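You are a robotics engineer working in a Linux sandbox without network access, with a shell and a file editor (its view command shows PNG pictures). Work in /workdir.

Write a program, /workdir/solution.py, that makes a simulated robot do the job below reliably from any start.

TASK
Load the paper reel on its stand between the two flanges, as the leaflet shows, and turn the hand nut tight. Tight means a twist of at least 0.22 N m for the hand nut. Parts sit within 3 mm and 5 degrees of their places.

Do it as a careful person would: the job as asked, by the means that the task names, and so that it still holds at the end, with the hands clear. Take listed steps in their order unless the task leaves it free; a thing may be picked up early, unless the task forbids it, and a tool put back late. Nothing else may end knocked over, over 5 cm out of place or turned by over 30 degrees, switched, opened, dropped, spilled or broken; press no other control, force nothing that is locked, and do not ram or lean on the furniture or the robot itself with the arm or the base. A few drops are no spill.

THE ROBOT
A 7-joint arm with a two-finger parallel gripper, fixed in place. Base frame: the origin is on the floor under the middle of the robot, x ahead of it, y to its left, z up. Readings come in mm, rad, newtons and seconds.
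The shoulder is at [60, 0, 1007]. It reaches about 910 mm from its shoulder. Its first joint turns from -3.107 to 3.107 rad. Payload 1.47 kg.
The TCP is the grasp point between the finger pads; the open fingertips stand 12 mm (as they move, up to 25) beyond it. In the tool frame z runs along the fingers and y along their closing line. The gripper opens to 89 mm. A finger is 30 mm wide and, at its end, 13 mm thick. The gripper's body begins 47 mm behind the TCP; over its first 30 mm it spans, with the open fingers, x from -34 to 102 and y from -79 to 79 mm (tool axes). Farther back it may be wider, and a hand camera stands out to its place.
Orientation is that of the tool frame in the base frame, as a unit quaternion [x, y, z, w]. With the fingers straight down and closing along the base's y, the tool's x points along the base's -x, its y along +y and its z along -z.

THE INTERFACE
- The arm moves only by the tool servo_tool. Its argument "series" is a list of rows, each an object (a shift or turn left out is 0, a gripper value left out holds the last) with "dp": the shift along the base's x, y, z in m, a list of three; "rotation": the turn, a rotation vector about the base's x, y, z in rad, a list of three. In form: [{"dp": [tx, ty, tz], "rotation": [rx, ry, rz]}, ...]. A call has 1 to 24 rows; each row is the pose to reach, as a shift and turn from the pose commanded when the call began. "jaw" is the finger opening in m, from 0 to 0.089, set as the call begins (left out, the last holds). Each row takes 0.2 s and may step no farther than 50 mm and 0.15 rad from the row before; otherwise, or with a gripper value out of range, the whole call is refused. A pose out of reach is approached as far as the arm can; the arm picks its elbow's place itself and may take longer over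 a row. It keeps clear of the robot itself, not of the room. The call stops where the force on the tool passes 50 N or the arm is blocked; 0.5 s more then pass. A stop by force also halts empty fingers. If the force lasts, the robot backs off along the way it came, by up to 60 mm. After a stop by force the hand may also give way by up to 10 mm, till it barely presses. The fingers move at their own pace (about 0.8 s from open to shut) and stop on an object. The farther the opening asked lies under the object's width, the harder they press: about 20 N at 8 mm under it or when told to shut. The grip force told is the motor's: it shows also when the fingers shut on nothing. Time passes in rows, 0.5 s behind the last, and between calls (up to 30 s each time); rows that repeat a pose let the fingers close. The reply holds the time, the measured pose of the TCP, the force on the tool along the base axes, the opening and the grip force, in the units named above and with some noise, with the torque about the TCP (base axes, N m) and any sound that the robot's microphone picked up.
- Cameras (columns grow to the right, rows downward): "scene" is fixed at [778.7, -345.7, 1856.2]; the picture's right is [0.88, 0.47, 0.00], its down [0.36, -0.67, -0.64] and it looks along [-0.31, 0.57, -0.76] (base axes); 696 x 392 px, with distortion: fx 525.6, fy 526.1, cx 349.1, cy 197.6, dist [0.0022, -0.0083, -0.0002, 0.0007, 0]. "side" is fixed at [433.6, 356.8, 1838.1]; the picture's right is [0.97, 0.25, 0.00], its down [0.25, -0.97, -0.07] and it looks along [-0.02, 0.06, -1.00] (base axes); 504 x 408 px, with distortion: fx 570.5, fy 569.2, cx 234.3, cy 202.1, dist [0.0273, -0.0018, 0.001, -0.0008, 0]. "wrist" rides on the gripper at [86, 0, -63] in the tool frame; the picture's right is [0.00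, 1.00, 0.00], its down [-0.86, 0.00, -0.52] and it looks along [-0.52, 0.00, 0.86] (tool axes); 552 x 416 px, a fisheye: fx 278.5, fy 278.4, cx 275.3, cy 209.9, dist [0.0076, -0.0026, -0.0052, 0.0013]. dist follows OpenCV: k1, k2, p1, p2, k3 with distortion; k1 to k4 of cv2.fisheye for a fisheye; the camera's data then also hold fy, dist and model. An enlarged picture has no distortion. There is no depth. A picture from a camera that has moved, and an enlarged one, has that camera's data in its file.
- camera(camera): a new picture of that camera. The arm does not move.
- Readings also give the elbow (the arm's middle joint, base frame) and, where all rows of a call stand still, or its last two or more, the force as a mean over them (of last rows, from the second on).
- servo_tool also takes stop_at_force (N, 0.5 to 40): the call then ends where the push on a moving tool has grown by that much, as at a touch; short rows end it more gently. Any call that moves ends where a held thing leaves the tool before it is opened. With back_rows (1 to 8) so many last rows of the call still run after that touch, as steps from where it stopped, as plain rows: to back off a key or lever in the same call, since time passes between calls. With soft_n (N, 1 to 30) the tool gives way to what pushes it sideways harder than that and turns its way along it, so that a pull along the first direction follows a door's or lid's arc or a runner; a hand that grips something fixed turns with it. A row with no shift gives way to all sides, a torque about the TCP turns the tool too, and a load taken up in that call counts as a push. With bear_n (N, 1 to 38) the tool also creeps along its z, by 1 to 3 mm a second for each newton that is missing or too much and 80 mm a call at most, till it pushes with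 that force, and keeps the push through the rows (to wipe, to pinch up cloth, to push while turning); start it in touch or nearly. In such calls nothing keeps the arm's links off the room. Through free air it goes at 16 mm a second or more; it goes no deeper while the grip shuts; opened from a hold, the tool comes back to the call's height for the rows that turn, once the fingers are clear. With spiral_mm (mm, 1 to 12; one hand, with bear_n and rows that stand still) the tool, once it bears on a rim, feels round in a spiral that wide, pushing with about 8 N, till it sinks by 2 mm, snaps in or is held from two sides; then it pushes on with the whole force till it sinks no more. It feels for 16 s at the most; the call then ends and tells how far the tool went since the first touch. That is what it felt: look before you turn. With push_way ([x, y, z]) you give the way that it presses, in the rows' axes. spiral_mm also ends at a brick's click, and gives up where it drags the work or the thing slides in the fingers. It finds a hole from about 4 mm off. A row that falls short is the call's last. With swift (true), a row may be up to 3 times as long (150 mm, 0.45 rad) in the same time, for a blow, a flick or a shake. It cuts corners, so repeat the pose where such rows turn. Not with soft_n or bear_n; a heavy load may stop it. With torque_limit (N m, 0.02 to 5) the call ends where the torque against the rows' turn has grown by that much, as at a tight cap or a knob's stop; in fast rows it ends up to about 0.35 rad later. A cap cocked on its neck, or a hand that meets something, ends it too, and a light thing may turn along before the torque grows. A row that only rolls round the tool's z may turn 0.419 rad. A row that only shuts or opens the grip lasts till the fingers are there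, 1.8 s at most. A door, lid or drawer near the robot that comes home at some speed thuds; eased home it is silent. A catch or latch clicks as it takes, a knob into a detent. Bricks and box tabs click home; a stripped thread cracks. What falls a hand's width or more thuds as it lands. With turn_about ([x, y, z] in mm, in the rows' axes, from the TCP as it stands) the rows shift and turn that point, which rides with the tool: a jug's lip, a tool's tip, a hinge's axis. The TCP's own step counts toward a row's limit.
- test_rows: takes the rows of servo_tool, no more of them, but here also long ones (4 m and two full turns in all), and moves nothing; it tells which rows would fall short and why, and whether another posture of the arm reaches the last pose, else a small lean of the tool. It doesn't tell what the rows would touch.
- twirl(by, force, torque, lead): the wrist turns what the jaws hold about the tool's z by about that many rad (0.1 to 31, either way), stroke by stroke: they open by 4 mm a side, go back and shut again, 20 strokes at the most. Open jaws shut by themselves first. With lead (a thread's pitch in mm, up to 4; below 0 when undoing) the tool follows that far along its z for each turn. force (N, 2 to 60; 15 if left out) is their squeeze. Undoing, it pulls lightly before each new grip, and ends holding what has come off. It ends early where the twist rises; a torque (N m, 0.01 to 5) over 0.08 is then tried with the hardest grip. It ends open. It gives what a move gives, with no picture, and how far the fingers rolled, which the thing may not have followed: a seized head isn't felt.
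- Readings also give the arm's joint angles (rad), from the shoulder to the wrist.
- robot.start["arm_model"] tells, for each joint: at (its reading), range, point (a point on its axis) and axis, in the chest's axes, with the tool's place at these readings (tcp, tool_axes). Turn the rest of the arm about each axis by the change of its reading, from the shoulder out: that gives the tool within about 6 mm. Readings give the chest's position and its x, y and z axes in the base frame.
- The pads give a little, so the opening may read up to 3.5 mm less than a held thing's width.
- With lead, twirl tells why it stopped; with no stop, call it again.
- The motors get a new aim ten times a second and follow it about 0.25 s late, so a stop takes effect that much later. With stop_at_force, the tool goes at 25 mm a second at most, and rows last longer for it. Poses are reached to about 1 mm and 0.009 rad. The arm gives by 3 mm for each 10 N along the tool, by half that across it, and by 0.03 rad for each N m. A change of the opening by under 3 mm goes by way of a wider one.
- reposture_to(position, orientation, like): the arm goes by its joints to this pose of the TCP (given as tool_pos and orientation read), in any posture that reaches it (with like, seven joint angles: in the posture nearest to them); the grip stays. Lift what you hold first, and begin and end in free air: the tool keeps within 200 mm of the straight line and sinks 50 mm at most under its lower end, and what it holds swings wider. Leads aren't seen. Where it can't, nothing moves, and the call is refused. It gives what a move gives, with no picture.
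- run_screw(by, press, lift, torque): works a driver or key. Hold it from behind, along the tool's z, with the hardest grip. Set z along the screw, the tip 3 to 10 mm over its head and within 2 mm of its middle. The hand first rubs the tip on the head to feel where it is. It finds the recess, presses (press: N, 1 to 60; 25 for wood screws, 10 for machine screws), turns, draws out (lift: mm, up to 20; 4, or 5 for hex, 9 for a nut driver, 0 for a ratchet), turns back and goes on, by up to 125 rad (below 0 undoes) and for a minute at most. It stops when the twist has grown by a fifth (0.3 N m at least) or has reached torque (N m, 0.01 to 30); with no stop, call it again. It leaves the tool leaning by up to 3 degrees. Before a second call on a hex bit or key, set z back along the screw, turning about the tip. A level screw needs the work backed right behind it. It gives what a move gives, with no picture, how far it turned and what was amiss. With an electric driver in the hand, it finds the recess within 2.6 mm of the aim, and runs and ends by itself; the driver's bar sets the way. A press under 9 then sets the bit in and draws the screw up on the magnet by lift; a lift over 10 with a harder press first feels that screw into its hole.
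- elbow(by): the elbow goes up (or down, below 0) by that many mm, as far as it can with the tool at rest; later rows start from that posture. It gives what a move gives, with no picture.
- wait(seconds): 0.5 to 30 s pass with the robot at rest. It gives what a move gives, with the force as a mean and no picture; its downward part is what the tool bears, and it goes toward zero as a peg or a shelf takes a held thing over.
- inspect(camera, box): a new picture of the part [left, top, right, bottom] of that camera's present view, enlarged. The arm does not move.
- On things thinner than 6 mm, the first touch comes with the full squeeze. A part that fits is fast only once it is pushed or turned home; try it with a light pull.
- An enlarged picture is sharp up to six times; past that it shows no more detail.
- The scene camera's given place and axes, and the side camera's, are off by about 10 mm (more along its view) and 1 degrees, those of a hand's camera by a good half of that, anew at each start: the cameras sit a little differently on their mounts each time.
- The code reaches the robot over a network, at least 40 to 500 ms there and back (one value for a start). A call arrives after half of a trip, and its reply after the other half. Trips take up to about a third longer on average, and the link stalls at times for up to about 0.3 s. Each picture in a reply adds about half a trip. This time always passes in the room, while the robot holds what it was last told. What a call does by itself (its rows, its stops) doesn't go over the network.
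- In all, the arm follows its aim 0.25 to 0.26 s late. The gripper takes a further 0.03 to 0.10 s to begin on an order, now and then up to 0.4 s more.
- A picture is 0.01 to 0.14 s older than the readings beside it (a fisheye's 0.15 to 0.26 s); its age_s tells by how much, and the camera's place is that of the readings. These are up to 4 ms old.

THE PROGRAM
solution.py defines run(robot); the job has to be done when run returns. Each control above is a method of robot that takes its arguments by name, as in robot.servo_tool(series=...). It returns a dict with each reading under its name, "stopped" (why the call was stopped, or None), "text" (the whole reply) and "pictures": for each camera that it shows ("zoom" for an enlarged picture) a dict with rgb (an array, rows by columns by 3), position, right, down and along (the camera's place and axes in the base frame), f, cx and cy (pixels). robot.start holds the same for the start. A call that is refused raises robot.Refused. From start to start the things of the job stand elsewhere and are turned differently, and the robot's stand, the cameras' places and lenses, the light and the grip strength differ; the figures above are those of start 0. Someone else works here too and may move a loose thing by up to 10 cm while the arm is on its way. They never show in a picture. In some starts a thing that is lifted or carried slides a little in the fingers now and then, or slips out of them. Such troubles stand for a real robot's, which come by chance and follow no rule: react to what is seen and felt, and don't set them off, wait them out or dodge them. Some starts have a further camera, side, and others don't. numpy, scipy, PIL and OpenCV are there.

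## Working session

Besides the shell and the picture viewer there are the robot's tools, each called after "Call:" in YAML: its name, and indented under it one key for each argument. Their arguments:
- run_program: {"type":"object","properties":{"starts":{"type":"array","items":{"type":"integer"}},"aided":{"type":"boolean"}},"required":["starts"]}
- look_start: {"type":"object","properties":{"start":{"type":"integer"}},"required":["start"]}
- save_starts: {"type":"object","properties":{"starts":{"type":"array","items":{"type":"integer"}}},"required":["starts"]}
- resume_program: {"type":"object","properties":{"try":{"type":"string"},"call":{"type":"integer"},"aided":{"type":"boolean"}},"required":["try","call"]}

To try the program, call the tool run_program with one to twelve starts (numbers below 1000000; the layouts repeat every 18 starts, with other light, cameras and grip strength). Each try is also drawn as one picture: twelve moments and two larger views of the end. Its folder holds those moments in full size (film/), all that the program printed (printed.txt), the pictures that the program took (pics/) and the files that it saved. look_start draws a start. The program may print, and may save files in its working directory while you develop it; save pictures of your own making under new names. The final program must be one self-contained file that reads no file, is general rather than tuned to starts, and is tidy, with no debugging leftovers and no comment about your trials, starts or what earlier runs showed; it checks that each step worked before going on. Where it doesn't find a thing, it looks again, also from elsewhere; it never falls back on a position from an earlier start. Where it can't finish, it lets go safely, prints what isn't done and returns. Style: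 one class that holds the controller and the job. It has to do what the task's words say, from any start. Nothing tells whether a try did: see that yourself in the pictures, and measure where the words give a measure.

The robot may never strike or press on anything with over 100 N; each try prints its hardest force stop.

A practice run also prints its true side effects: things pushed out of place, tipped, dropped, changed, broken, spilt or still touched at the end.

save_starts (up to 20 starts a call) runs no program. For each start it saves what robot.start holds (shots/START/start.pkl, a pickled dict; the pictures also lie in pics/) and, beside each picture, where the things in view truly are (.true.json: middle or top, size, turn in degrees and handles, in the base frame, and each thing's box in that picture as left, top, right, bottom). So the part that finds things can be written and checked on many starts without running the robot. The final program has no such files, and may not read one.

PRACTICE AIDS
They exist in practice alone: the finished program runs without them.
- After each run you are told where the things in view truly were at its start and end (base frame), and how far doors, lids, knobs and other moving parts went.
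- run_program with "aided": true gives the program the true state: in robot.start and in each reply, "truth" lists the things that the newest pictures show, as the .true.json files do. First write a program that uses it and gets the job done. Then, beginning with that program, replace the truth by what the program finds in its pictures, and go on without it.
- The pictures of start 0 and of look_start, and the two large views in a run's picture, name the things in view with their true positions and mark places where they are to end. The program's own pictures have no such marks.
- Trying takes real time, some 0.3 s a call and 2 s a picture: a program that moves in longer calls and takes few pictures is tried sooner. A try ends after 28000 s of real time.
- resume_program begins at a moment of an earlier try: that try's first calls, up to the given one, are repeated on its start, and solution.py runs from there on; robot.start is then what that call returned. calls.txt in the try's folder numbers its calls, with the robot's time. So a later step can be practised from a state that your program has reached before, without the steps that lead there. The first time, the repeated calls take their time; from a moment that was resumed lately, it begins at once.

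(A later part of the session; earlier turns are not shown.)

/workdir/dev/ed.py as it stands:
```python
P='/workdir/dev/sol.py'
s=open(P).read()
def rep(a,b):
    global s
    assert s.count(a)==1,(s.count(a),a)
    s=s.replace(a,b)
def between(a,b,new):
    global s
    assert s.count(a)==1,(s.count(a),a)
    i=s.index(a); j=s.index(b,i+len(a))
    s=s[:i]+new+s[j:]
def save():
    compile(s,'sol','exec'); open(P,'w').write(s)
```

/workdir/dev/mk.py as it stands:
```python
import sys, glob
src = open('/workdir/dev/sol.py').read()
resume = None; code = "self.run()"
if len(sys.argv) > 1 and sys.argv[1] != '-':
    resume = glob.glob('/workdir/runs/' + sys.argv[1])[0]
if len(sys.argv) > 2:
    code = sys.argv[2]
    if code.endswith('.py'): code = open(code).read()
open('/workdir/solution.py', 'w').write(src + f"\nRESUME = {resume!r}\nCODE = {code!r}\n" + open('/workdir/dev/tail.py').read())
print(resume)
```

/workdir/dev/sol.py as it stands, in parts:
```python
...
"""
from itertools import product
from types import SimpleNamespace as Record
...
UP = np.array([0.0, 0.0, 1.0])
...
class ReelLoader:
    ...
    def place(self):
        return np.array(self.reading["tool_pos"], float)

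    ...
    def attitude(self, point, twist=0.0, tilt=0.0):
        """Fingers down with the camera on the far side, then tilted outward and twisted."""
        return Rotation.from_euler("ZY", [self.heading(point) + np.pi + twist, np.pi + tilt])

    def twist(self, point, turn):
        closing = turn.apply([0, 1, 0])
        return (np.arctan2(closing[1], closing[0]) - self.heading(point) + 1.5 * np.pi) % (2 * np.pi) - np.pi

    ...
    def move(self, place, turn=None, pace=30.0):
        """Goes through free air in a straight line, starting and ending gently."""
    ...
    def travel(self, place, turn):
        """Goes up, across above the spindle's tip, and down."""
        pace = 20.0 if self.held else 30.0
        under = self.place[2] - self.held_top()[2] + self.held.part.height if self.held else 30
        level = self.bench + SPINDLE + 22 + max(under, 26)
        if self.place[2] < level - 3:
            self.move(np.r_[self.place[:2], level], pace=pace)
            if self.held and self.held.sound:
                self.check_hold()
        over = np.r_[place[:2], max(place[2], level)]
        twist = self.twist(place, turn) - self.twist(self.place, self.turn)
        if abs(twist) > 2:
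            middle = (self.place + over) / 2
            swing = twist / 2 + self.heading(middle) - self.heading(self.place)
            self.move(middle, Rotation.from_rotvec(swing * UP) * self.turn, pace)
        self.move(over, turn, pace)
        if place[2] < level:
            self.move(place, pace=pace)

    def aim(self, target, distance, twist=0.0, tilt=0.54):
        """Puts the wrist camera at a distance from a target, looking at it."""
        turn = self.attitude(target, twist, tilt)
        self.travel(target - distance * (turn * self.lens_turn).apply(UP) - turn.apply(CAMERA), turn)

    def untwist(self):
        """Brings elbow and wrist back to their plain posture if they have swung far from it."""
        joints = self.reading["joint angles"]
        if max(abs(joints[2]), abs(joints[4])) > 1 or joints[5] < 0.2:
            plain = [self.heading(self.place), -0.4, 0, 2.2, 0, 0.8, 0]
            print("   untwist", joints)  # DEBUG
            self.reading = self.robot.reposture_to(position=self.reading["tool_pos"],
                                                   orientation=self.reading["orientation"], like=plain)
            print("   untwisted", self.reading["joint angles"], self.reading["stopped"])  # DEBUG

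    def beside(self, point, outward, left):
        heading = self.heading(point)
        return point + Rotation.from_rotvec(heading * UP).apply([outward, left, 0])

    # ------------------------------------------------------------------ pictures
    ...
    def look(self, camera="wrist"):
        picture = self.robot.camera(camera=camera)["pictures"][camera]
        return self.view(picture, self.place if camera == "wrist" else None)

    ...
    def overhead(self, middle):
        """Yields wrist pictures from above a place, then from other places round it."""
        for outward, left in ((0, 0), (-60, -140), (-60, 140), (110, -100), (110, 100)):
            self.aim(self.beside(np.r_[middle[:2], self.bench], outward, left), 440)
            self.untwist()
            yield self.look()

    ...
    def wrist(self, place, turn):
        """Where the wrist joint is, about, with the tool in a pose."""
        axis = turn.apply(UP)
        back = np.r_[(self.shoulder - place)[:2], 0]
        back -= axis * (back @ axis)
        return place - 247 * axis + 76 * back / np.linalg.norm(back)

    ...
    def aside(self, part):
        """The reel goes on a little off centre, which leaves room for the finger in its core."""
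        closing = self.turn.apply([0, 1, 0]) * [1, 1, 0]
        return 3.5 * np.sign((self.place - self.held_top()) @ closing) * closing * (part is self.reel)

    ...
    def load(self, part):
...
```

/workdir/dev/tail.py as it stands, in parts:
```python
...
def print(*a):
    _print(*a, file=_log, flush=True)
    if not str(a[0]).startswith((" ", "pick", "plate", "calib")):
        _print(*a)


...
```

```bash
cd /workdir/runs; for d in 021_* 022_* 027_*; do [ -f $d/log.txt ] && echo "$d $(grep -E 'pick lower|thread_lower|is_seated_lower' $d/log.txt | sed -e 's/t=[0-9.]*//' | tr '\n' '|' | cut -c1-270)"; done
```

```text
021_start200 pick lower flange [122.  490.5 781.9] tilt 0.73 twist -0.6 side 0|  [124] thread_lower flange  q=[0.641, 0.323, 0.951, 2.403, -1.719, 0.709, 2.215]|  [132] is_seated_lower flange  q=[0.251, 0.089, 0.934, 2.499, -1.634, 0.496, 2.15]|
021_start202 pick lower flange [109.7 578.4 782. ] tilt 0.73 twist -0.6 side 0|  [107] thread_lower flange  q=[0.871, 0.578, 0.834, 2.079, -1.628, 0.894, 2.098]|  [115] is_seated_lower flange  q=[0.447, 0.323, 0.827, 2.281, -1.635, 0.635, 2.049]|
021_start203 pick lower flange [124.9 580.  781.6] tilt 0.73 twist -0.6 side 0|  [115] thread_lower flange  q=[0.695, 0.564, 0.857, 2.14, -1.862, 0.625, 1.95]|  [123] is_seated_lower flange  q=[0.396, 0.41, 0.777, 2.176, -1.634, 0.66, 1.997]|
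021_start204 pick lower flange [ 56.  595.1 782.1] tilt 0.73 twist 0.6 side 0|  [134] thread_lower flange  q=[1.527, 0.461, -0.075, 2.016, 1.349, 0.581, -2.03]|  [143] is_seated_lower flange  q=[1.363, 0.23, -0.29, 2.285, 1.55, 0.478, -2.047]|
021_start205 pick lower flange [ 94.5 565.5 781.9] tilt 0.73 twist 0.6 side 0|  [100] thread_lower flange  q=[1.37, 0.386, 0.021, 2.131, 1.381, 0.548, -2.1]|pick lower flange [207.  524.  781.9] tilt 0.73 twist -0.8 side 0|pick lower flange [207.4 524.1 781.9] tilt 0.73 twist -0.8 s
021_start206 pick lower flange [193.7 509.2 782. ] tilt 0.73 twist -0.6 side 0|  [105] thread_lower flange  q=[1.499, 0.271, -0.143, 2.299, -1.719, 0.353, 2.215]|  [122] is_seated_lower flange  q=[1.159, 0.157, -0.124, 2.375, -1.562, 0.41, 2.11]|
021_start208 pick lower flange [ 91.5 610.7 781.8] tilt 0.73 twist 0.6 side 0|pick lower flange [ 29.9 620.1 781.8] tilt 0.73 twist 0.6 side 0|  [118] thread_lower flange  q=[1.206, 0.529, 0.389, 1.981, 1.199, 0.321, -1.883]|  [126] is_seated_lower flange  q=[0.997, 0.232, 0.093, 2.
021_start209 pick lower flange [ 74.  555.2 782.2] tilt 0.73 twist -0.6 side 0|  [126] thread_lower flange  q=[0.81, 0.581, 0.972, 2.166, -1.67, 0.951, 2.14]|  [134] is_seated_lower flange  q=[-0.557, -0.443, 1.655, 2.52, -1.276, 0.031, 2.021]|
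021_start210 pick lower flange [466.4 188.6 782.4] tilt 0.73 twist 0.6 side 0|  [154] thread_lower flange  q=[-1.068, 0.55, 1.145, 2.738, -0.49, -0.271, -0.565]|  [162] is_seated_lower flange  q=[-1.569, 0.654, 1.223, 2.613, -0.644, -0.12, -0.485]|
021_start211 pick lower flange [177.8 581.9 782. ] tilt 0.73 twist -0.6 side 0|  [104] thread_lower flange  q=[1.628, 0.454, -0.161, 2.042, -1.283, 0.499, 2.025]|  [112] is_seated_lower flange  q=[1.435, 0.36, -0.279, 2.128, -1.374, 0.342, 1.941]|
021_start212 pick lower flange [267.3 467.9 782. ] tilt 0.73 twist -0.6 side 0|pick lower flange [253.4 459.5 782. ] tilt 0.73 twist -0.6 side 0|  [154] thread_lower flange  q=[-0.634, -0.634, 1.927, 2.594, -0.209, -0.229, 1.108]|pick lower flange [253.8 460.2 782. ] tilt 0.73 twist
021_start213 pick lower flange [168.2 430.3 782.3] tilt 0.73 twist -0.6 side 0|  [107] thread_lower flange  q=[1.096, 0.054, 0.293, 2.576, -1.857, 0.415, 2.346]|  [118] is_seated_lower flange  q=[0.937, 0.051, 0.25, 2.503, -1.599, 0.452, 2.152]|
022_start216 pick lower flange [193.7 532.1 781.8] tilt 0.73 twist -0.6 side 0|  [139] thread_lower flange  q=[0.637, 0.464, 0.85, 2.225, -1.703, 0.766, 2.122]|  [148] is_seated_lower flange  q=[0.274, 0.342, 0.707, 2.234, -1.627, 0.614, 2.035]|
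022_start217 pick lower flange [223.7 515.1 781.6] tilt 0.73 twist -0.6 side 0|  [126] thread_lower flange  q=[0.471, 0.497, 0.965, 2.253, -1.733, 0.817, 2.126]|  [135] is_seated_lower flange  q=[0.133, 0.387, 0.869, 2.232, -1.648, 0.682, 2.019]|
022_start219 pick lower flange [191.5 438.7 782.2] tilt 0.73 twist -0.6 side 0|  [125] thread_lower flange  q=[0.56, 0.157, 0.848, 2.517, -1.702, 0.592, 2.285]|  [135] is_seated_lower flange  q=[0.421, 0.164, 0.539, 2.393, -1.614, 0.503, 2.112]|
022_start222 pick lower flange [ 56.6 596.  781.6] tilt 0.73 twist 0.6 side 0|  [119] thread_lower flange  q=[1.243, 0.468, 0.244, 2.035, 1.234, 0.471, -1.998]|  [128] is_seated_lower flange  q=[1.059, 0.225, 0.017, 2.286, 1.518, 0.431, -2.059]|
022_start223 pick lower flange [ 94.8 565.5 782.1] tilt 0.73 twist -0.6 side 0|pick lower flange [111.3 488.5 782.1] tilt 0.73 twist -0.6 side 0|  [118] thread_lower flange  q=[-0.757, -0.286, 2.236, 2.396, -1.766, 0.187, 2.356]|  [127] is_seated_lower flange  q=[-0.916, -0.405, 1.9
022_start225 pick lower flange [137.9 529.2 781.3] tilt 0.73 twist -0.6 side 0|  [111] thread_lower flange  q=[0.737, 0.471, 0.897, 2.231, -1.627, 0.869, 2.175]|  [120] is_seated_lower flange  q=[0.258, 0.222, 0.815, 2.374, -1.63, 0.569, 2.087]|
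022_start227 pick lower flange [ 74.3 553.7 781.7] tilt 0.73 twist 0.6 side 0|  [127] thread_lower flange  q=[0.691, 0.492, 0.899, 2.215, 1.459, 0.051, -2.121]|
022_start228 pick lower flange [467.8 188.7 782.2] tilt 0.73 twist 0.6 side 0|  [127] thread_lower flange  q=[-0.108, 0.093, 0.428, 2.543, 1.665, 0.457, -2.328]|pick lower flange [466.4 187.9 782.2] tilt 0.73 twist 0.6 side 0|pick lower flange [466.4 187.9 782.2] tilt 0.73 twist 0.6
022_start230 pick lower flange [267.5 468.2 782.1] tilt 0.73 twist -0.6 side 0|  [107] thread_lower flange  q=[1.274, 0.232, -0.075, 2.346, -1.747, 0.375, 2.227]|  [116] is_seated_lower flange  q=[1.148, 0.271, -0.232, 2.234, -1.456, 0.375, 2.009]|
022_start232 pick lower flange [255.9 434.4 782.1] tilt 0.73 twist 0.6 side 0|  [126] thread_lower flange  q=[2.384, 0.531, -1.358, 2.506, 1.909, 0.852, -2.131]|  [135] is_seated_lower flange  q=[1.873, 0.623, -1.22, 2.241, 1.765, 0.929, -1.983]|
022_start233 pick lower flange [160.3 505.8 781.9] tilt 0.73 twist -0.6 side 0|  [145] thread_lower flange  q=[0.534, 0.379, 0.942, 2.361, -1.829, 0.648, 2.147]|pick lower flange [159.  506.  781.9] tilt 0.73 twist 0.6 side 0|  [176] thread_lower flange  q=[1.621, 0.284, -0.4, 2.302
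022_start240 pick lower flange [ 57.6 595.4 782.2] tilt 0.73 twist 0.6 side 0|  [122] thread_lower flange  q=[1.442, 0.452, 0.019, 2.03, 1.326, 0.553, -2.032]|  [132] is_seated_lower flange  q=[1.265, 0.229, -0.192, 2.286, 1.557, 0.461, -2.059]|
027_start306 pick lower flange [194.3 533.  781.3] tilt 0.73 twist -0.6 side 0|  [126] thread_lower flange  q=[1.408, 0.328, -0.003, 2.217, -1.539, 0.464, 2.135]|  [135] is_seated_lower flange  q=[1.159, 0.271, -0.248, 2.236, -1.452, 0.367, 2.007]|
027_start307 pick lower flange [224.5 514.2 781.9] tilt 0.73 twist 0.6 side 0|  [242] thread_lower flange  q=[1.529, 0.332, -0.384, 2.243, 1.607, 0.583, -2.155]|  [246] is_seated_lower flange  q=[1.538, -0.007, -0.391, 2.276, 1.058, 0.567, -1.616]|pick lower flange [226.8 517.8 781.
027_start308 pick lower flange [121.6 491.1 781.5] tilt 0.73 twist -0.6 side 0|  [125] thread_lower flange  q=[1.686, 0.201, -0.145, 2.393, -1.592, 0.454, 2.225]|  [134] is_seated_lower flange  q=[1.412, 0.063, -0.239, 2.494, -1.581, 0.426, 2.136]|
027_start309 pick lower flange [191.2 439.2 782.3] tilt 0.73 twist -0.6 side 0|  [171] thread_lower flange  q=[0.356, 0.222, 1.072, 2.519, -1.726, 0.672, 2.285]|  [180] is_seated_lower flange  q=[0.269, 0.173, 0.7, 2.405, -1.651, 0.531, 2.138]|
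027_start310 pick lower flange [110.5 578.8 781.5] tilt 0.73 twist -0.6 side 0|  [103] thread_lower flange  q=[1.363, 0.435, 0.265, 2.075, -1.442, 0.649, 2.094]|  [112] is_seated_lower flange  q=[1.087, 0.225, 0.134, 2.286, -1.553, 0.447, 2.058]|
027_start311 pick lower flange [123.5 580.1 782.3] tilt 0.73 twist -0.6 side 0|  [267] thread_lower flange  q=[1.325, 0.396, 0.145, 2.121, -1.754, 0.332, 2.056]|  [276] is_seated_lower flange  q=[1.11, 0.318, -0.009, 2.168, -1.473, 0.424, 1.99]|
027_start312 pick lower flange [ 56.9 594.1 781.6] tilt 0.73 twist -0.6 side 0|  [127] thread_lower flange  q=[1.056, 0.506, 0.623, 2.082, -1.726, 0.602, 2.002]|  [136] is_seated_lower flange  q=[0.714, 0.262, 0.536, 2.281, -1.593, 0.548, 2.061]|
027_start313 pick lower flange [ 94.8 566.1 782.1] tilt 0.73 twist -0.6 side 0|  [107] thread_lower flange  q=[-0.562, -0.668, 2.103, 2.342, -0.335, -0.133, 1.185]|pick lower flange [106.  571.1 782.1] tilt 0.73 twist -0.6 side 0|  [152] thread_lower flange  q=[0.929, 0.463, 0.66, 2
027_start314 pick lower flange [194.5 508.8 782. ] tilt 0.73 twist -0.6 side 0|  [117] thread_lower flange  q=[-0.59, -0.66, 1.96, 2.482, -0.417, -0.187, 1.286]|  [121] is_seated_lower flange  q=[0.12, -0.346, 1.236, 2.426, -0.421, 0.251, 1.038]|pick lower flange [194.9 511.8 782. ]
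027_start315 pick lower flange [137.9 530.2 781.8] tilt 0.73 twist -0.6 side 0|  [201] thread_lower flange  q=[1.314, 0.323, 0.257, 2.231, -1.473, 0.623, 2.164]|  [210] is_seated_lower flange  q=[1.0, 0.15, 0.042, 2.377, -1.566, 0.435, 2.1]|
027_start316 pick lower flange [ 91.7 611.2 782.1] tilt 0.73 twist 0.6 side 0|  [100] thread_lower flange  q=[1.374, 0.492, 0.04, 1.972, 1.302, 0.541, -2.004]|  [109] is_seated_lower flange  q=[1.237, 0.236, -0.162, 2.281, 1.571, 0.463, -2.084]|
027_start317 pick lower flange [ 73.  554.8 781.1] tilt 0.73 twist -0.6 side 0|  [129] thread_lower flange  q=[1.005, 0.464, 0.733, 2.168, -1.599, 0.81, 2.152]|  [138] is_seated_lower flange  q=[0.494, 0.082, 0.689, 2.489, -1.623, 0.485, 2.147]|
```

```bash
cd /workdir; ls runs/027_start313 | head -40; cat > /tmp/x.py <<'EOF'
def show(tag, self=self):
    e = np.array(self.reading["elbow"]) - self.shoulder
    w = self.wrist(self.place, self.turn) - self.shoulder
    print(tag, self.reading["t"], self.reading["joint angles"], e.round(0), round((e[0]*w[1]-e[1]*w[0])/np.hypot(*w[:2])), self.place, self.reading["stopped"], self.reading["text"][-200:] if tag.startswith("el") else "")
self.move(self.place, Rotation.from_rotvec(self.reading["joint angles"][6] * UP) * self.turn)
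self.spindle = np.array([314, 456, 896.5])
for top, tw in (([94.8, 566, 830], -0.6), ([194, 510, 830], -0.6), ([466, 188, 830], 0.6)):
    top = np.array(top)
    self.aim(np.r_[self.spindle[:2], 740], 440); show("aim")
    self.untwist(); show("unt")
    turn = self.attitude(top, tw, 0.73)
    self.move(np.r_[top[:2], 948], turn); show("over")
    self.reading = self.robot.elbow(by=200); show("elbow")
    self.move(top); show("down")
    self.move(np.r_[top[:2], 968]); show("up")
    self.move(np.r_[self.spindle[:2], 968], self.attitude(self.spindle, tw, 0.73)); show("across")
    self.reading = self.robot.elbow(by=200); show("elbow")
EOF
python3 dev/mk.py - /tmp/x.py
```

```text
calls.txt
film
film.png
fits.pkl
log.txt
map.png
pics
printed.txt
solution.py
state_046_load_bush.pkl
state_048_pick_bush.pkl
state_059_thread_bush.pkl
state_069_is_seated_bush.pkl
state_075_load_lower_flange.pkl
state_077_pick_lower_flange.pkl
state_107_thread_lower_flange.pkl
state_108_recover_.pkl
state_118_load_lower_flange.pkl
state_121_pick_lower_flange.pkl
state_152_thread_lower_flange.pkl
state_161_is_seated_lower_flange.pkl
state_167_load_reel.pkl
state_169_pick_reel.pkl
state_180_thread_reel.pkl
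state_189_is_seated_reel.pkl
state_195_load_upper_flange.pkl
state_197_pick_upper_flange.pkl
state_208_thread_upper_flange.pkl
state_218_is_seated_upper_flange.pkl
state_224_load_brake_collar.pkl
state_226_pick_brake_collar.pkl
state_237_thread_brake_collar.pkl
state_247_is_seated_brake_collar.pkl
state_253_load_hand_nut.pkl
state_255_pick_hand_nut.pkl
state_266_thread_hand_nut.pkl
state_275_tighten_.pkl
state_299_is_seated_hand_nut.pkl
trace.txt
None
```

Call:
run_program:
  starts: [313]

```text
start 313: the program ran to its end; ended at 47 s after 23 calls; force stops 0; side effects: none; picture: runs/028_start313/film.png
truly, at the start (base frame, mm): bronze bush middle [208.0, 412.0, 747.0], turned -56.0 degrees; hardboard flange middle [95.0, 566.0, 761.0], turned -48.0 degrees; paper reel middle [339.0, 611.0, 770.0], turned 145.0 degrees; hardboard flange middle [452.0, 340.0, 761.0], turned -81.0 degrees; brake collar middle [477.0, 557.0, 748.0], turned -176.0 degrees; hand nut middle [642.0, 406.0, 752.0], turned 130.0 degrees; new element middle [608.0, 7.0, 756.0], turned -45.0 degrees
truly, at the end (base frame, mm): bronze bush middle [208.0, 412.0, 747.0], turned -56.0 degrees; hardboard flange middle [95.0, 566.0, 761.0], turned -48.0 degrees; paper reel middle [339.0, 611.0, 770.0], turned 145.0 degrees; hardboard flange middle [452.0, 340.0, 761.0], turned -81.0 degrees; brake collar middle [477.0, 557.0, 748.0], turned -176.0 degrees; hand nut middle [642.0, 406.0, 752.0], turned 130.0 degrees; leaflet middle [605.0, 696.0, 873.0], turned -43.0 degrees
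, 0.031, 0.681, -0.021] [-32. -49. 292.] -4 [ 295.   419.7 1081.1] None 
unt 24.1 [1.012, -0.379, 0.042, 2.3, 0.031, 0.681, -0.021] [-32. -49. 292.] -4 [ 295.   419.7 1081.1] None 
over 26.3 [0.473, -0.058, 0.913, 2.334, -1.045, 0.456, 1.559] [ -5.  43. 295.] -7 [194.  510.7 948.9] None 
elbow 27.2 [0.473, -0.059, 0.913, 2.334, -1.044, 0.456, 1.557] [ -5.  43. 295.] -7 [194.2 510.5 949. ] None .044, 0.456, 1.557]
elbow: [54.6, 43.0, 1302.0]
out of reach, approached as far as the arm can: row 1
chest position: [0.0, 0.1, 1006.9]
chest axes: [[1.0, 0.0, 0.0], [0.0, 1.0, 0.0], [0.0, 0.0, 1.0]]
down 28.9 [0.62, 0.344, 0.805, 2.3, -1.709, 0.635, 2.11] [ 87. 109. 263.] 84 [194.  509.6 828.3] None 
up 30.7 [0.527, -0.12, 0.852, 2.335, -0.902, 0.45, 1.431] [-19.  38. 294.] -21 [195.2 509.5 969.7] None 
across 32.5 [0.408, -0.129, 0.73, 2.351, -0.902, 0.461, 1.435] [-12.  30. 297.] -19 [312.8 455.7 969.2] None 
elbow 33.4 [0.408, -0.129, 0.731, 2.351, -0.902, 0.461, 1.435] [-12.  30. 297.] -19 [312.5 455.9 969.4] None .902, 0.461, 1.435]
elbow: [48.5, 29.7, 1303.5]
out of reach, approached as far as the arm can: row 1
chest position: [0.0, 0.1, 1006.9]
chest axes: [[1.0, 0.0, 0.0], [0.0, 1.0, 0.0], [0.0, 0.0, 1.0]]
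aim 35.6 [0.948, -0.377, 0.103, 2.299, 0.061, 0.675, -0.042] [-39. -43. 292.] -13 [ 295.9  421.  1080.6] None 
unt 35.6 [0.948, -0.377, 0.103, 2.299, 0.061, 0.675, -0.042] [-39. -43. 292.] -13 [ 295.9  421.  1080.6] None 
over 38.6 [1.215, -0.494, -0.887, 2.672, 0.38, 0.253, -1.096] [  -2. -117.  272.] 115 [465.9 187.4 947.9] None 
elbow 39.8 [1.011, -0.396, -0.656, 2.642, 0.717, 0.321, -1.342] [-13. -77. 285.] 75 [465.6 187.6 947.9] None 17, 0.321, -1.342]
elbow: [46.7, -77.2, 1291.7]
out of reach, approached as far as the arm can: row 1
chest position: [0.0, 0.1, 1006.9]
chest axes: [[1.0, 0.0, 0.0], [0.0, 1.0, 0.0], [0.0, 0.0, 1.0]]
down 41.4 [1.581, 0.14, -1.25, 2.555, 1.74, 0.559, -2.239] [ 50.  59. 289.] -51 [467.9 186.4 828.9] None 
up 43.2 [0.935, -0.435, -0.588, 2.63, 0.639, 0.368, -1.253] [-25. -85. 285.] 81 [464.8 188.6 969.5] None 
across 46.3 [1.414, -0.094, -0.424, 2.339, 0.958, 0.483, -1.468] [ 25.  16. 296.] 8 [312.1 458.3 967.9] None 
elbow 47.2 [1.414, -0.096, -0.426, 2.34, 0.958, 0.483, -1.468] [ 25.  16. 296.] 8 [312.4 457.9 968. ] None 958, 0.483, -1.468]
elbow: [84.7, 15.9, 1302.6]
out of reach, approached as far as the arm can: row 1
chest position: [0.0, 0.1, 1006.9]
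chest axes: [[1.0, 0.0, 0.0], [0.0, 1.0, 0.0], [0.0, 0.0, 1.0]]
```

```bash
cd /workdir/runs; awk '$1>=69 && $1<=108' 027_start313/trace.txt | cut -c1-170; echo; awk '$1>=80 && $1<=118' 027_start314/trace.txt | cut -c1-170; grep -A9 '"arm_model"' -m1 /dev/null; python3 -c "
import pickle;s=pickle.load(open('/workdir/shots/0/start.pkl','rb'));import pprint;pprint.pprint(s['arm_model'])"
```

```text
69 servo_tool t=96.5 p=[306.2, 450.9, 828.7] F=[-0.8, -0.5, -0.5] w=50.5 g=0.1 q=[0.449, 0.279, 0.723, 2.344, -1.712, 0.588, 2.162]   
70 servo_tool t=97.7 p=[306.3, 451.0, 828.7] F=[-0.5, -0.2, 0.4] w=88.7 g=0.1 q=[0.449, 0.279, 0.723, 2.344, -1.712, 0.588, 2.162]   jaw=0.089
71 servo_tool t=99.3 p=[306.9, 452.2, 947.7] F=[-0.2, -0.1, 0.5] w=88.7 g=0.2 q=[0.393, -0.101, 0.747, 2.382, -1.044, 0.431, 1.58]   
72 servo_tool t=101.7 p=[207.6, 447.4, 969.1] F=[0.8, 0.0, -0.4] w=88.7 g=0.0 q=[0.874, -0.225, 0.391, 2.375, 0.017, 0.639, 0.194]   
74 servo_tool t=104.2 p=[364.3, 360.5, 967.9] F=[-0.5, -0.6, 0.4] w=88.7 g=0.0 q=[0.763, -0.211, 0.086, 2.382, 0.15, 0.627, -0.314]   
76 servo_tool t=106.5 p=[295.6, 419.2, 1080.6] F=[0.3, -1.0, -0.2] w=88.7 g=0.0 q=[0.812, -0.387, 0.22, 2.299, 0.155, 0.686, -0.112]   
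78 servo_tool t=108.7 p=[295.9, 419.0, 1080.2] F=[0.2, -0.4, -0.5] w=64.0 g=0.1 q=[0.812, -0.387, 0.22, 2.3, 0.155, 0.686, -0.113]   jaw=0.064
79 servo_tool t=111.6 p=[91.4, 562.1, 951.3] F=[0.1, 1.0, -0.6] w=64.0 g=0.1 q=[-0.246, -0.244, 1.789, 2.248, -0.705, 0.333, 1.323]   
80 servo_tool t=113.2 p=[92.5, 563.0, 843.6] F=[-0.1, -0.5, 1.1] w=64.0 g=0.1 q=[-0.557, -0.562, 2.061, 2.283, -0.705, 0.024, 1.506]   
82 servo_tool t=115.4 p=[90.8, 560.8, 813.7] F=[-0.4, 0.4, -0.4] w=64.0 g=0.1 q=[-0.574, -0.672, 2.082, 2.286, -0.674, -0.058, 1.548]   stop_at_force=5
84 servo_tool t=116.8 p=[91.3, 561.7, 813.6] F=[0.8, 0.8, -0.4] w=64.0 g=0.0 q=[-0.578, -0.67, 2.086, 2.283, -0.674, -0.058, 1.546]   
85 servo_tool t=118.4 p=[92.5, 561.9, 792.2] F=[0.0, 0.4, 0.3] w=64.0 g=0.0 q=[-0.607, -0.745, 2.11, 2.274, -0.648, -0.119, 1.571]   stop_at_force=4
86 servo_tool t=119.4 p=[92.2, 561.3, 795.2] F=[0.0, -0.4, -0.1] w=57.0 g=0.1 q=[-0.602, -0.735, 2.107, 2.279, -0.651, -0.113, 1.566]   jaw=0.057
87 servo_tool t=120.6 p=[89.9, 561.8, 792.1] F=[-0.4, -0.6, 0.6] w=57.0 g=0.0 q=[-0.607, -0.714, 2.171, 2.215, -0.628, 0.096, 1.689]   
88 servo_tool t=122.4 p=[90.5, 562.4, 786.1] F=[-0.1, 0.7, 0.0] w=57.0 g=0.2 q=[-0.616, -0.733, 2.178, 2.21, -0.623, 0.084, 1.693]  stopped in row 6: the force on the too
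89 servo_tool t=124.4 p=[91.2, 562.5, 786.9] F=[0.7, -0.7, 3.5] w=50.6 g=28.0 q=[-0.625, -0.724, 2.183, 2.21, -0.621, 0.086, 1.684]   jaw=0.0
90 servo_tool t=125.4 p=[90.5, 562.5, 788.8] F=[-0.1, -0.6, -0.4] w=56.7 g=0.1 q=[-0.621, -0.719, 2.183, 2.21, -0.621, 0.093, 1.681]   jaw=0.057
91 servo_tool t=126.6 p=[91.1, 562.0, 791.8] F=[0.2, 0.7, -0.1] w=56.7 g=0.0 q=[-0.599, -0.737, 2.126, 2.248, -0.675, -0.024, 1.653]   
92 servo_tool t=128.5 p=[91.4, 561.6, 786.1] F=[0.2, -0.9, 0.9] w=56.7 g=0.0 q=[-0.6, -0.757, 2.129, 2.246, -0.668, -0.04, 1.66]  stopped in row 7: the force on the tool 
93 servo_tool t=130.6 p=[91.5, 561.3, 787.3] F=[0.1, 0.1, 3.0] w=49.7 g=28.0 q=[-0.597, -0.759, 2.124, 2.25, -0.667, -0.047, 1.658]   jaw=0.0
94 servo_tool t=131.6 p=[91.3, 561.3, 788.8] F=[-0.7, 0.2, 0.1] w=56.7 g=0.1 q=[-0.593, -0.752, 2.122, 2.251, -0.668, -0.042, 1.655]   jaw=0.057
95 servo_tool t=132.8 p=[91.7, 561.2, 792.4] F=[0.2, 0.3, -0.2] w=56.7 g=0.1 q=[-0.611, -0.756, 2.087, 2.281, -0.726, -0.18, 1.59]   
96 servo_tool t=135.3 p=[91.0, 560.5, 786.2] F=[-0.8, -0.2, 0.8] w=56.7 g=0.1 q=[-0.607, -0.763, 2.159, 2.325, -0.323, -0.195, 1.237]  stopped in row 6: the force on the 
97 servo_tool t=137.3 p=[90.6, 561.0, 787.3] F=[-0.4, -1.2, 3.4] w=49.4 g=28.0 q=[-0.606, -0.763, 2.157, 2.325, -0.323, -0.197, 1.237]   jaw=0.0
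98 servo_tool t=138.3 p=[91.3, 560.6, 789.0] F=[0.7, 0.0, 1.1] w=56.9 g=0.1 q=[-0.604, -0.756, 2.152, 2.328, -0.325, -0.195, 1.234]   jaw=0.057
99 servo_tool t=139.5 p=[92.2, 560.5, 792.4] F=[0.0, -0.2, -0.6] w=56.9 g=0.1 q=[-0.654, -0.731, 2.162, 2.353, -0.391, -0.295, 1.164]   
100 servo_tool t=141.4 p=[92.3, 560.6, 786.0] F=[0.5, 0.3, 1.2] w=56.9 g=0.2 q=[-0.665, -0.752, 2.175, 2.347, -0.384, -0.309, 1.169]  stopped in row 6: the force on the t
101 servo_tool t=143.4 p=[92.6, 561.2, 787.1] F=[-0.5, 0.5, 4.0] w=49.9 g=28.1 q=[-0.67, -0.744, 2.176, 2.344, -0.391, -0.304, 1.164]   jaw=0.0
102 servo_tool t=144.4 p=[92.0, 561.1, 788.7] F=[-0.3, 0.6, -0.1] w=56.6 g=0.1 q=[-0.667, -0.738, 2.175, 2.346, -0.393, -0.298, 1.162]   jaw=0.057
103 servo_tool t=145.6 p=[91.6, 561.3, 792.1] F=[0.1, -0.3, -0.4] w=56.6 g=0.0 q=[-0.604, -0.744, 2.152, 2.328, -0.323, -0.185, 1.22]   
104 servo_tool t=147.6 p=[91.6, 561.1, 786.1] F=[0.3, -0.2, 1.8] w=56.6 g=0.2 q=[-0.614, -0.761, 2.164, 2.325, -0.316, -0.199, 1.225]  stopped in row 6: the force on the 
105 servo_tool t=149.6 p=[91.5, 561.3, 787.2] F=[0.3, 0.2, 3.7] w=49.0 g=27.6 q=[-0.611, -0.761, 2.161, 2.325, -0.316, -0.199, 1.225]   jaw=0.0
106 servo_tool t=151.2 p=[92.0, 561.5, 792.9] F=[0.4, -1.0, -2.5] w=49.0 g=27.6 q=[-0.604, -0.744, 2.152, 2.328, -0.319, -0.185, 1.218]   
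107 servo_tool t=153.1 p=[91.5, 560.8, 817.3] F=[0.4, 0.0, -2.4] w=49.0 g=27.4 q=[-0.562, -0.668, 2.103, 2.342, -0.335, -0.133, 1.185]   
108 servo_tool t=154.7 p=[91.8, 561.3, 827.4] F=[0.4, -0.8, -2.6] w=49.0 g=27.7 q=[-0.564, -0.63, 2.065, 2.32, -0.572, -0.099, 1.374]  stopped in row 3: the arm was block

80 servo_tool t=125.1 p=[347.3, 413.0, 949.0] F=[0.1, 0.7, 0.3] w=88.9 g=0.2 q=[0.337, -0.126, 0.517, 2.4, 1.168, 0.553, -1.642]   
81 servo_tool t=127.6 p=[244.6, 425.4, 968.6] F=[-0.5, -1.4, -0.7] w=88.9 g=0.0 q=[0.099, -0.461, 1.025, 2.379, 0.518, 0.717, -0.171]   
83 servo_tool t=130.5 p=[390.3, 321.0, 967.9] F=[0.9, -0.1, 0.6] w=88.9 g=0.0 q=[0.017, -0.321, 0.698, 2.402, 0.469, 0.689, -0.564]   
85 servo_tool t=133.2 p=[322.5, 389.7, 1081.6] F=[-0.1, -1.1, -0.1] w=88.9 g=0.2 q=[0.122, -0.576, 0.717, 2.299, 0.592, 0.806, -0.421]   
87 servo_tool t=136.0 p=[322.7, 389.5, 1081.2] F=[-0.2, 0.1, 0.0] w=64.1 g=0.1 q=[0.122, -0.574, 0.717, 2.3, 0.593, 0.806, -0.422]   jaw=0.064
88 servo_tool t=139.3 p=[192.6, 502.8, 946.9] F=[-0.5, -0.4, -0.1] w=64.1 g=0.1 q=[-0.003, -0.354, 1.358, 2.428, -0.492, 0.243, 1.175]   
89 servo_tool t=141.1 p=[188.5, 504.0, 845.6] F=[-0.5, -0.2, 0.2] w=64.1 g=0.2 q=[-0.487, -0.578, 1.859, 2.471, -0.463, -0.049, 1.328]   
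91 servo_tool t=143.7 p=[189.5, 507.8, 813.0] F=[0.8, 0.1, -0.1] w=64.1 g=0.0 q=[-0.593, -0.679, 1.974, 2.45, -0.429, -0.133, 1.365]   stop_at_force=5
93 servo_tool t=145.4 p=[188.4, 506.0, 814.2] F=[-0.2, 0.8, -0.3] w=64.1 g=0.1 q=[-0.581, -0.674, 1.965, 2.459, -0.429, -0.131, 1.365]   
94 servo_tool t=147.1 p=[189.3, 506.4, 792.6] F=[0.5, -0.3, -0.1] w=64.1 g=0.1 q=[-0.632, -0.744, 2.023, 2.447, -0.407, -0.185, 1.389]   stop_at_force=4
95 servo_tool t=148.2 p=[189.2, 506.2, 796.2] F=[-0.7, 0.2, -0.5] w=56.8 g=0.0 q=[-0.625, -0.731, 2.014, 2.45, -0.408, -0.176, 1.382]   jaw=0.057
96 servo_tool t=149.6 p=[187.4, 506.5, 791.0] F=[0.5, -0.4, -0.3] w=56.8 g=0.0 q=[-0.588, -0.757, 2.042, 2.388, -0.316, 0.012, 1.478]   
97 servo_tool t=151.7 p=[189.4, 507.3, 786.3] F=[0.0, -0.6, 0.9] w=56.8 g=0.3 q=[-0.606, -0.771, 2.056, 2.382, -0.312, -0.002, 1.48]  stopped in row 7: the force on the t
98 servo_tool t=153.6 p=[189.0, 507.7, 786.9] F=[1.0, -0.8, 2.3] w=50.5 g=27.6 q=[-0.606, -0.77, 2.054, 2.384, -0.311, -0.003, 1.48]   jaw=0.0
99 servo_tool t=154.7 p=[188.8, 507.6, 788.5] F=[0.6, -0.3, -0.5] w=56.5 g=0.0 q=[-0.6, -0.764, 2.049, 2.386, -0.311, 0.0, 1.478]   jaw=0.057
100 servo_tool t=156.1 p=[188.1, 505.8, 791.8] F=[-0.1, 0.2, -0.8] w=56.5 g=0.0 q=[-0.614, -0.744, 2.032, 2.429, -0.365, -0.113, 1.407]   
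101 servo_tool t=158.0 p=[188.9, 505.7, 786.1] F=[-0.3, -0.7, 0.2] w=56.5 g=0.0 q=[-0.627, -0.761, 2.046, 2.429, -0.36, -0.129, 1.412]  stopped in row 6: the force on the
102 servo_tool t=159.9 p=[188.2, 506.3, 787.0] F=[-0.4, -0.3, 3.9] w=50.2 g=27.8 q=[-0.623, -0.761, 2.044, 2.428, -0.358, -0.129, 1.414]   jaw=0.0
103 servo_tool t=161.1 p=[187.8, 505.8, 788.8] F=[0.9, -0.3, 0.5] w=56.3 g=0.1 q=[-0.618, -0.756, 2.039, 2.431, -0.358, -0.127, 1.412]   jaw=0.057
104 servo_tool t=162.4 p=[191.1, 505.5, 792.1] F=[-0.2, 0.1, -0.3] w=56.3 g=0.2 q=[-0.654, -0.744, 2.025, 2.464, -0.419, -0.253, 1.335]   
105 servo_tool t=163.5 p=[188.4, 506.1, 792.4] F=[0.6, 1.1, -1.2] w=56.3 g=0.0 q=[-0.648, -0.744, 2.025, 2.464, -0.415, -0.248, 1.339]   
106 servo_tool t=165.8 p=[188.8, 504.8, 786.3] F=[-0.1, -0.2, 0.7] w=56.3 g=0.0 q=[-0.66, -0.763, 2.039, 2.464, -0.407, -0.265, 1.344]  stopped in row 8: the force on the
107 servo_tool t=167.9 p=[188.4, 505.5, 787.0] F=[0.0, -0.8, 3.2] w=49.3 g=27.8 q=[-0.661, -0.756, 2.04, 2.463, -0.41, -0.26, 1.34]   jaw=0.0
108 servo_tool t=169.1 p=[188.4, 505.5, 789.0] F=[0.4, -1.0, -0.2] w=56.6 g=0.0 q=[-0.658, -0.749, 2.035, 2.464, -0.412, -0.255, 1.337]   jaw=0.057
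109 servo_tool t=170.4 p=[189.2, 505.0, 792.5] F=[-0.2, -0.4, 0.7] w=56.6 g=0.1 q=[-0.695, -0.74, 2.026, 2.485, -0.469, -0.361, 1.271]   
110 servo_tool t=172.3 p=[189.2, 505.7, 786.4] F=[-0.5, -0.1, 0.7] w=56.6 g=0.2 q=[-0.71, -0.763, 2.044, 2.48, -0.459, -0.377, 1.276]  stopped in row 6: the force on the 
111 servo_tool t=174.3 p=[189.0, 506.0, 787.1] F=[0.1, -0.3, 3.5] w=49.7 g=27.4 q=[-0.709, -0.763, 2.042, 2.48, -0.457, -0.379, 1.276]   jaw=0.0
112 servo_tool t=175.4 p=[189.2, 506.0, 788.8] F=[-0.6, -0.6, -0.4] w=57.5 g=0.0 q=[-0.705, -0.756, 2.039, 2.482, -0.461, -0.374, 1.274]   jaw=0.057
113 servo_tool t=176.8 p=[188.8, 506.3, 792.4] F=[-0.8, 0.3, 0.8] w=57.5 g=0.2 q=[-0.654, -0.74, 2.03, 2.464, -0.403, -0.248, 1.326]   
114 servo_tool t=179.1 p=[189.6, 506.1, 786.1] F=[0.1, 0.1, -0.2] w=57.5 g=0.1 q=[-0.668, -0.761, 2.046, 2.461, -0.396, -0.264, 1.332]  stopped in row 8: the force on the
115 servo_tool t=181.2 p=[189.2, 506.2, 787.1] F=[1.0, -0.4, 2.0] w=49.1 g=27.4 q=[-0.663, -0.761, 2.042, 2.461, -0.394, -0.262, 1.332]   jaw=0.0
116 servo_tool t=182.9 p=[189.3, 506.3, 791.8] F=[-0.3, -0.1, -2.1] w=49.1 g=28.1 q=[-0.656, -0.742, 2.032, 2.464, -0.4, -0.25, 1.323]   
117 servo_tool t=184.7 p=[188.4, 504.9, 817.3] F=[0.4, 0.2, -2.6] w=49.1 g=27.5 q=[-0.59, -0.66, 1.96, 2.482, -0.417, -0.187, 1.286]   
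118 servo_tool t=187.4 p=[188.8, 506.0, 967.3] F=[0.0, -0.3, 0.7] w=0.1 g=21.1 q=[0.122, -0.346, 1.236, 2.426, -0.421, 0.251, 1.038] thud stopped in row 9: the held thing
{'at': [1.27968, -0.43127, 0.01187, 2.08462, 0.00489, 1.48842, -1.85145],
 'axis': [[0.0, 0.0, 1.0],
          [-0.9579, 0.2871, 0.0],
          [-0.12, -0.4004, 0.9084],
          [-0.9609, 0.2767, -0.005],
          [0.2762, 0.9576, -0.0824],
          [-0.9608, 0.2771, 0.0],
          [0.0, -0.0002, -1.0]],
 'point': [[60.0, 0.0, 0.0],
           [60.0, 0.0, 0.0],
           [24.8, -117.3, 266.2],
           [37.9, -71.5, 288.1],
           [133.9, 262.7, 337.1],
           [133.9, 262.7, 337.1],
           [155.0, 335.7, 240.1]],
 'range': [[-3.05433, 3.05433],
           [-2.02458, 2.05949],
           [-3.05433, 3.05433],
           [-0.05236, 3.15905],
           [-3.05433, 3.05433],
           [-1.65806, 3.10669],
           [-3.05433, 3.05433]],
 'slides': [False, False, False, False, False, False, False],
 'tcp': [155.0, 335.7, 90.3],
 'tool_axes': [[-1.0, 0.0001, 0.0],
               [0.0001, 1.0, -0.0002],
               [0.0, -0.0002, -1.0]]}
```

```bash
cd /workdir; cat > /tmp/fk.py <<'EOF'
import pickle, numpy as np
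from scipy.spatial.transform import Rotation
from scipy.optimize import least_squares
m=pickle.load(open('/workdir/shots/0/start.pkl','rb'))['arm_model']
def fk(q):
    tcp, axes = np.array(m["tcp"]), Rotation.from_matrix(np.transpose(m["tool_axes"]))
    for point, axis, angle in list(zip(np.array(m["point"]), np.array(m["axis"]), np.array(q) - m["at"]))[::-1]:
        spin = Rotation.from_rotvec(angle * axis)
        tcp, axes = point + spin.apply(tcp - point), spin * axes
    return tcp+[0,0,1007], axes
if __name__=="__main__":
  for q in ([-0.246, -0.244, 1.789, 2.248, -0.705, 0.333, 1.323],[-0.003, -0.354, 1.358, 2.428, -0.492, 0.243, 1.175],[1.215, -0.494, -0.887, 2.672, 0.38, 0.253, -1.096],[-0.564, -0.63, 2.065, 2.32, -0.572, -0.099, 1.374]):
    p,t=fk(q); h=np.arctan2(p[1],p[0]-60)
    a=Rotation.from_rotvec([0,0,-h]).apply(t.apply([0,0,1])); roll=np.arctan2(a[1],0.85-a[0])
    c=t.apply([0,1,0]); tw=(np.arctan2(c[1],c[0])-h+1.5*np.pi)%(2*np.pi)-np.pi
    like=np.array([h,0,0,2.2,roll,0.7,-roll-tw])
    def miss(j):
        P,T=fk(j); return np.r_[(P-p),200*(T*t.inv()).as_rotvec(),0.3*(j-like)]
    j=least_squares(miss,like).x
    dev=np.array([fk(np.array(q)*(1-s)+j*s)[0]-p for s in np.linspace(0,1,11)])
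    print(p.round(),like.round(2),j.round(2),dev.min(0).round(),dev.max(0).round())
EOF
python3 /tmp/fk.py
```

```text
[ 92. 562. 952.] [ 1.51  0.    0.    2.2  -0.9   0.7   1.51] [ 1.56  0.07  0.04  2.2  -1.07  0.51  1.56] [-7.  0.  0.] [ 0.  2. 62.]
[192. 503. 947.] [ 1.31  0.    0.    2.2  -0.9   0.7   1.49] [ 1.35 -0.05  0.04  2.35 -1.1   0.49  1.6 ] [-12.   0.   0.] [ 0.  3. 42.]
[466. 187. 948.] [ 0.43  0.    0.    2.2   0.89  0.7  -1.49] [ 0.38 -0.3  -0.05  2.6   1.06  0.49 -1.58] [  0. -11.   0.] [ 3.  0. 14.]
[ 92. 562. 828.] [ 1.51  0.    0.    2.2  -0.89  0.7   1.43] [ 1.54  0.33  0.01  2.18 -1.61  0.38  2.06] [-51.   0.   0.] [  0.  22. 212.]
```

```bash
cd /workdir; cat > /tmp/e.py <<'EOF'
import sys; sys.path.insert(0,'/workdir/dev')
from ed import *
between('    def untwist(self):','    def beside(', '''    def untwist(self):
        """Brings elbow and wrist back to their plain posture if they have swung far from it."""
        joints, heading = self.reading["joint angles"], self.heading(self.place)
        outward, left, _ = (Rotation.from_rotvec(-heading * UP) * self.turn).apply(UP)
        roll = np.arctan2(left, 0.85 - outward)
        if abs(joints[2]) > 1.1 or abs(joints[4] - roll) > 1 or joints[5] < 0.28:
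            plain = [heading, 0, 0, 2.2, roll, 0.7, -roll - self.twist(self.place, self.turn)]
            print("   untwist", joints)  # DEBUG
            with suppress(self.robot.Refused):
                self.reading = self.robot.reposture_to(position=self.reading["tool_pos"],
                                                       orientation=self.reading["orientation"], like=plain)
            print("   untwisted", self.reading["joint angles"], self.reading["stopped"])  # DEBUG

''')
rep('''            self.untwist()
            yield self.look()''','''            yield self.look()''')
rep('''        self.move(over, turn, pace)
        if place[2] < level:''','''        self.move(over, turn, pace)
        if not self.held:
            self.untwist()
        if place[2] < level:''')
rep('from itertools import product','from contextlib import suppress\nfrom itertools import product')
rep('return 3.5 * np.sign','return 5 * np.sign')
save()
EOF
python3 /tmp/e.py; python3 dev/mk.py; cd runs; for d in 027_*; do echo "$d $(grep -E 'pick (brake|hand)|thread (brake|hand)|seat (brake|hand)' $d/log.txt | sed -e 's/pick [a-z ]*\[[^]]*\]//' -e 's/  */ /g' | tr '\n' '|' | cut -c1-430)"; done; grep -h twists 027_*/log.txt | sed -e 's/.*, \([^,]*, [^,]*, [^,]*, [^,]*\]\)/\1/'
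```

```text
None
027_start306  tilt 0.35 twist 0.4 side 0| tilt 0.35 twist 0.4 side 0| thread brake collar 2.2 [1.8, 0.4, 1.9] 40.3 [-0.6 -0.6 -0.8]| seat brake collar [-0.53 -0.01 -0.06]| tilt 0.35 twist -0.0 side 0| thread hand nut 2.4 [-3.1, -2.6, 0.2] 43.7 [ 0.1 -0.3 8.9]| seat hand nut [-0.31 -0.13 -0.65]|
027_start307  tilt 0.35 twist 0.4 side 0| tilt 0.35 twist 0.4 side 0| tilt 0.2 twist -0.0 side 0| tilt 0.2 twist 0.2 side 0| thread brake collar 2.2 [0.0, -0.3, 0.5] 41.4 [ 0.5 -0.5 -0.8]| seat brake collar [ 0.59 -0.21 -0.39]| tilt 0.5 twist -0.0 side 0| thread hand nut 2.4 [-1.2, -0.9, 3.0] 44.7 [-0.4 -0.3 8.9]| seat hand nut [ 0.08 -0.04 -0.46]|
027_start308  tilt 0.35 twist -0.0 side 0| tilt 0.0 twist -0.2 side 0| thread brake collar 2.9 [0.0, -0.5, 0.5] 40.4 [-0.3 -0.3 -0.1]| seat brake collar [ 0.08 0.51 -0.36]| tilt 0.35 twist -0.0 side 0| thread hand nut 2.8 [0.2, 0.3, -0.2] 42.0 [-0.6 -0.8 9.3]| seat hand nut [-0.09 0.23 -0.53]|
027_start309  tilt 0.0 twist -0.0 side 0| thread brake collar 2.6 [-0.1, -1.4, 3.1] 40.0 [ 0.2 -0.3 -0.4]| seat brake collar [ 0. 0.21 -0.13]| tilt 0.35 twist -0.0 side 0| thread hand nut 2.9 [3.0, 0.0, -0.4] 42.1 [-0.1 -0.1 9.4]| seat hand nut [ 0. 0.26 -0.37]|
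027_start310  tilt 0.0 twist -0.0 side 0| thread brake collar 2.7 [-0.8, -0.5, -0.6] 41.5 [-0.4 -0.5 -0.3]| seat brake collar [-0.11 0.73 -0. ]| tilt 0.35 twist -0.0 side 0| tilt 0.35 twist -0.0 side 0| thread hand nut 2.7 [-1.5, -4.2, 0.2] 43.9 [-0.4 -0.9 9.2]| seat hand nut [-0.1 0.21 0.07]|
027_start311  tilt 0.5 twist 1.4 side 0| thread brake collar 2.7 [-0.4, 0.2, 2.6] 40.9 [ 0.5 0.6 -0.3]| seat brake collar [-0.33 0.78 0.55]| tilt 0.35 twist -0.0 side 0| tilt 0.35 twist -0.0 side 0| thread hand nut 2.8 [1.2, 0.1, 0.3] 43.8 [-0.3 -0.8 9.3]| seat hand nut [-0.07 0.5 0.24]|
027_start312  tilt 0.35 twist 0.8 side 0| tilt 0.2 twist -0.0 side 0| thread brake collar 2.4 [-0.2, -0.7, -0.2] 41.5 [-0.2 0.1 -0.6]| seat brake collar [-0.63 0.51 0.03]| tilt 0.35 twist -0.0 side 0| thread hand nut 2.9 [-0.2, -0.3, 0.1] 42.0 [-0.2 -0.4 9.4]| seat hand nut [-0.15 0.02 -0.27]|
027_start313  tilt 0.2 twist -0.0 side 0| thread brake collar 2.9 [-0.5, 0.6, 0.0] 41.7 [ 0. 0.3 -0.1]| seat brake collar [-0.02 0.28 0.4 ]| tilt 0.35 twist -0.0 side 0| thread hand nut 2.9 [2.1, -1.6, -4.2] 44.8 [-0.4 -0.5 9.4]| seat hand nut [-0.02 0.09 -0.24]|
027_start314  tilt 0.5 twist 1.6 side 0| thread brake collar 12.1 [-1.1, -1.2, 0.2] 40.4 [0.7 0.2 9.1]| thread brake collar 4.8 [0.1, -0.4, 0.1] 40.4 [-0.3 0.5 1.8]| seat brake collar [ 0.08 -0.12 -0.12]| tilt 0.35 twist -0.0 side 0| thread hand nut 3.5 [-1.9, 1.7, 0.2] 41.2 [-0.3 -0.1 10. ]| seat hand nut [ 0.69 -0.35 -0.1 ]|
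027_start315  tilt 0.0 twist -0.0 side 0| thread brake collar 2.5 [-1.7, -2.4, 2.4] 41.3 [-0.2 -0.3 -0.5]| seat brake collar [ 0.06 0.26 -0.22]| tilt 0.35 twist -0.0 side 0| thread hand nut 3.4 [0.1, 2.7, -0.1] 41.3 [-0.6 -0.8 9.9]| seat hand nut [-0.18 -0.05 -0.44]|
027_start316  tilt 0.62 twist 1.6 side 0| thread brake collar 2.0 [-1.3, -1.3, 4.2] 41.9 [ 0.4 0.5 -1. ]| seat brake collar [ 0.55 0.52 -0.46]| tilt 0.35 twist -0.0 side 0| thread hand nut 2.5 [-0.1, -2.9, -4.1] 41.9 [ 0. -0.3 9. ]| seat hand nut [ 0.05 0.03 -0.72]|
027_start317  tilt 0.0 twist -0.0 side 0| thread brake collar 3.1 [0.2, -0.4, 0.1] 41.5 [-0. 0.3 0.1]| seat brake collar [-0.25 0.39 -0.13]| tilt 0.35 twist -0.0 side 0| thread hand nut 3.7 [0.5, 1.4, -1.1] 40.6 [ 0.8 1.8 10.2]| seat hand nut [-0.37 -0.17 -0.6 ]|
   twists [0.52, 0.5, 0.56] 40.9 40.9 -0.234
0.37, 0.42, 0.39, 0.36] 40.8 40.8 -0.26
   twists [0.35, 0.33, 0.42, 0.53] 40.8 40.8 -0.89
   twists [0.19, 0.35, 0.51, 0.54] 40.9 40.9 -0.436
   twists [0.33, 0.63, 0.68] 41.7 42.2 -0.869
   twists [0.33, 0.53, 0.57, 0.6] 40.9 40.9 -0.401
   twists [0.47, 0.48, 0.19, 0.46] 40.7 40.7 -0.316
0.41, 0.33, 0.33, 0.59] 41.0 41.0 -0.154
   twists [0.27, 0.3, 0.53, 0.61] 40.7 40.7 -0.611
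   twists [0.4, 0.45, 0.48, 0.55] 40.7 40.7 -0.515
   twists [0.49, 0.49, 0.14, 0.53] 40.9 40.9 -0.136
   twists [0.41, 0.35, 0.55, 0.59] 40.9 40.9 -0.084
```

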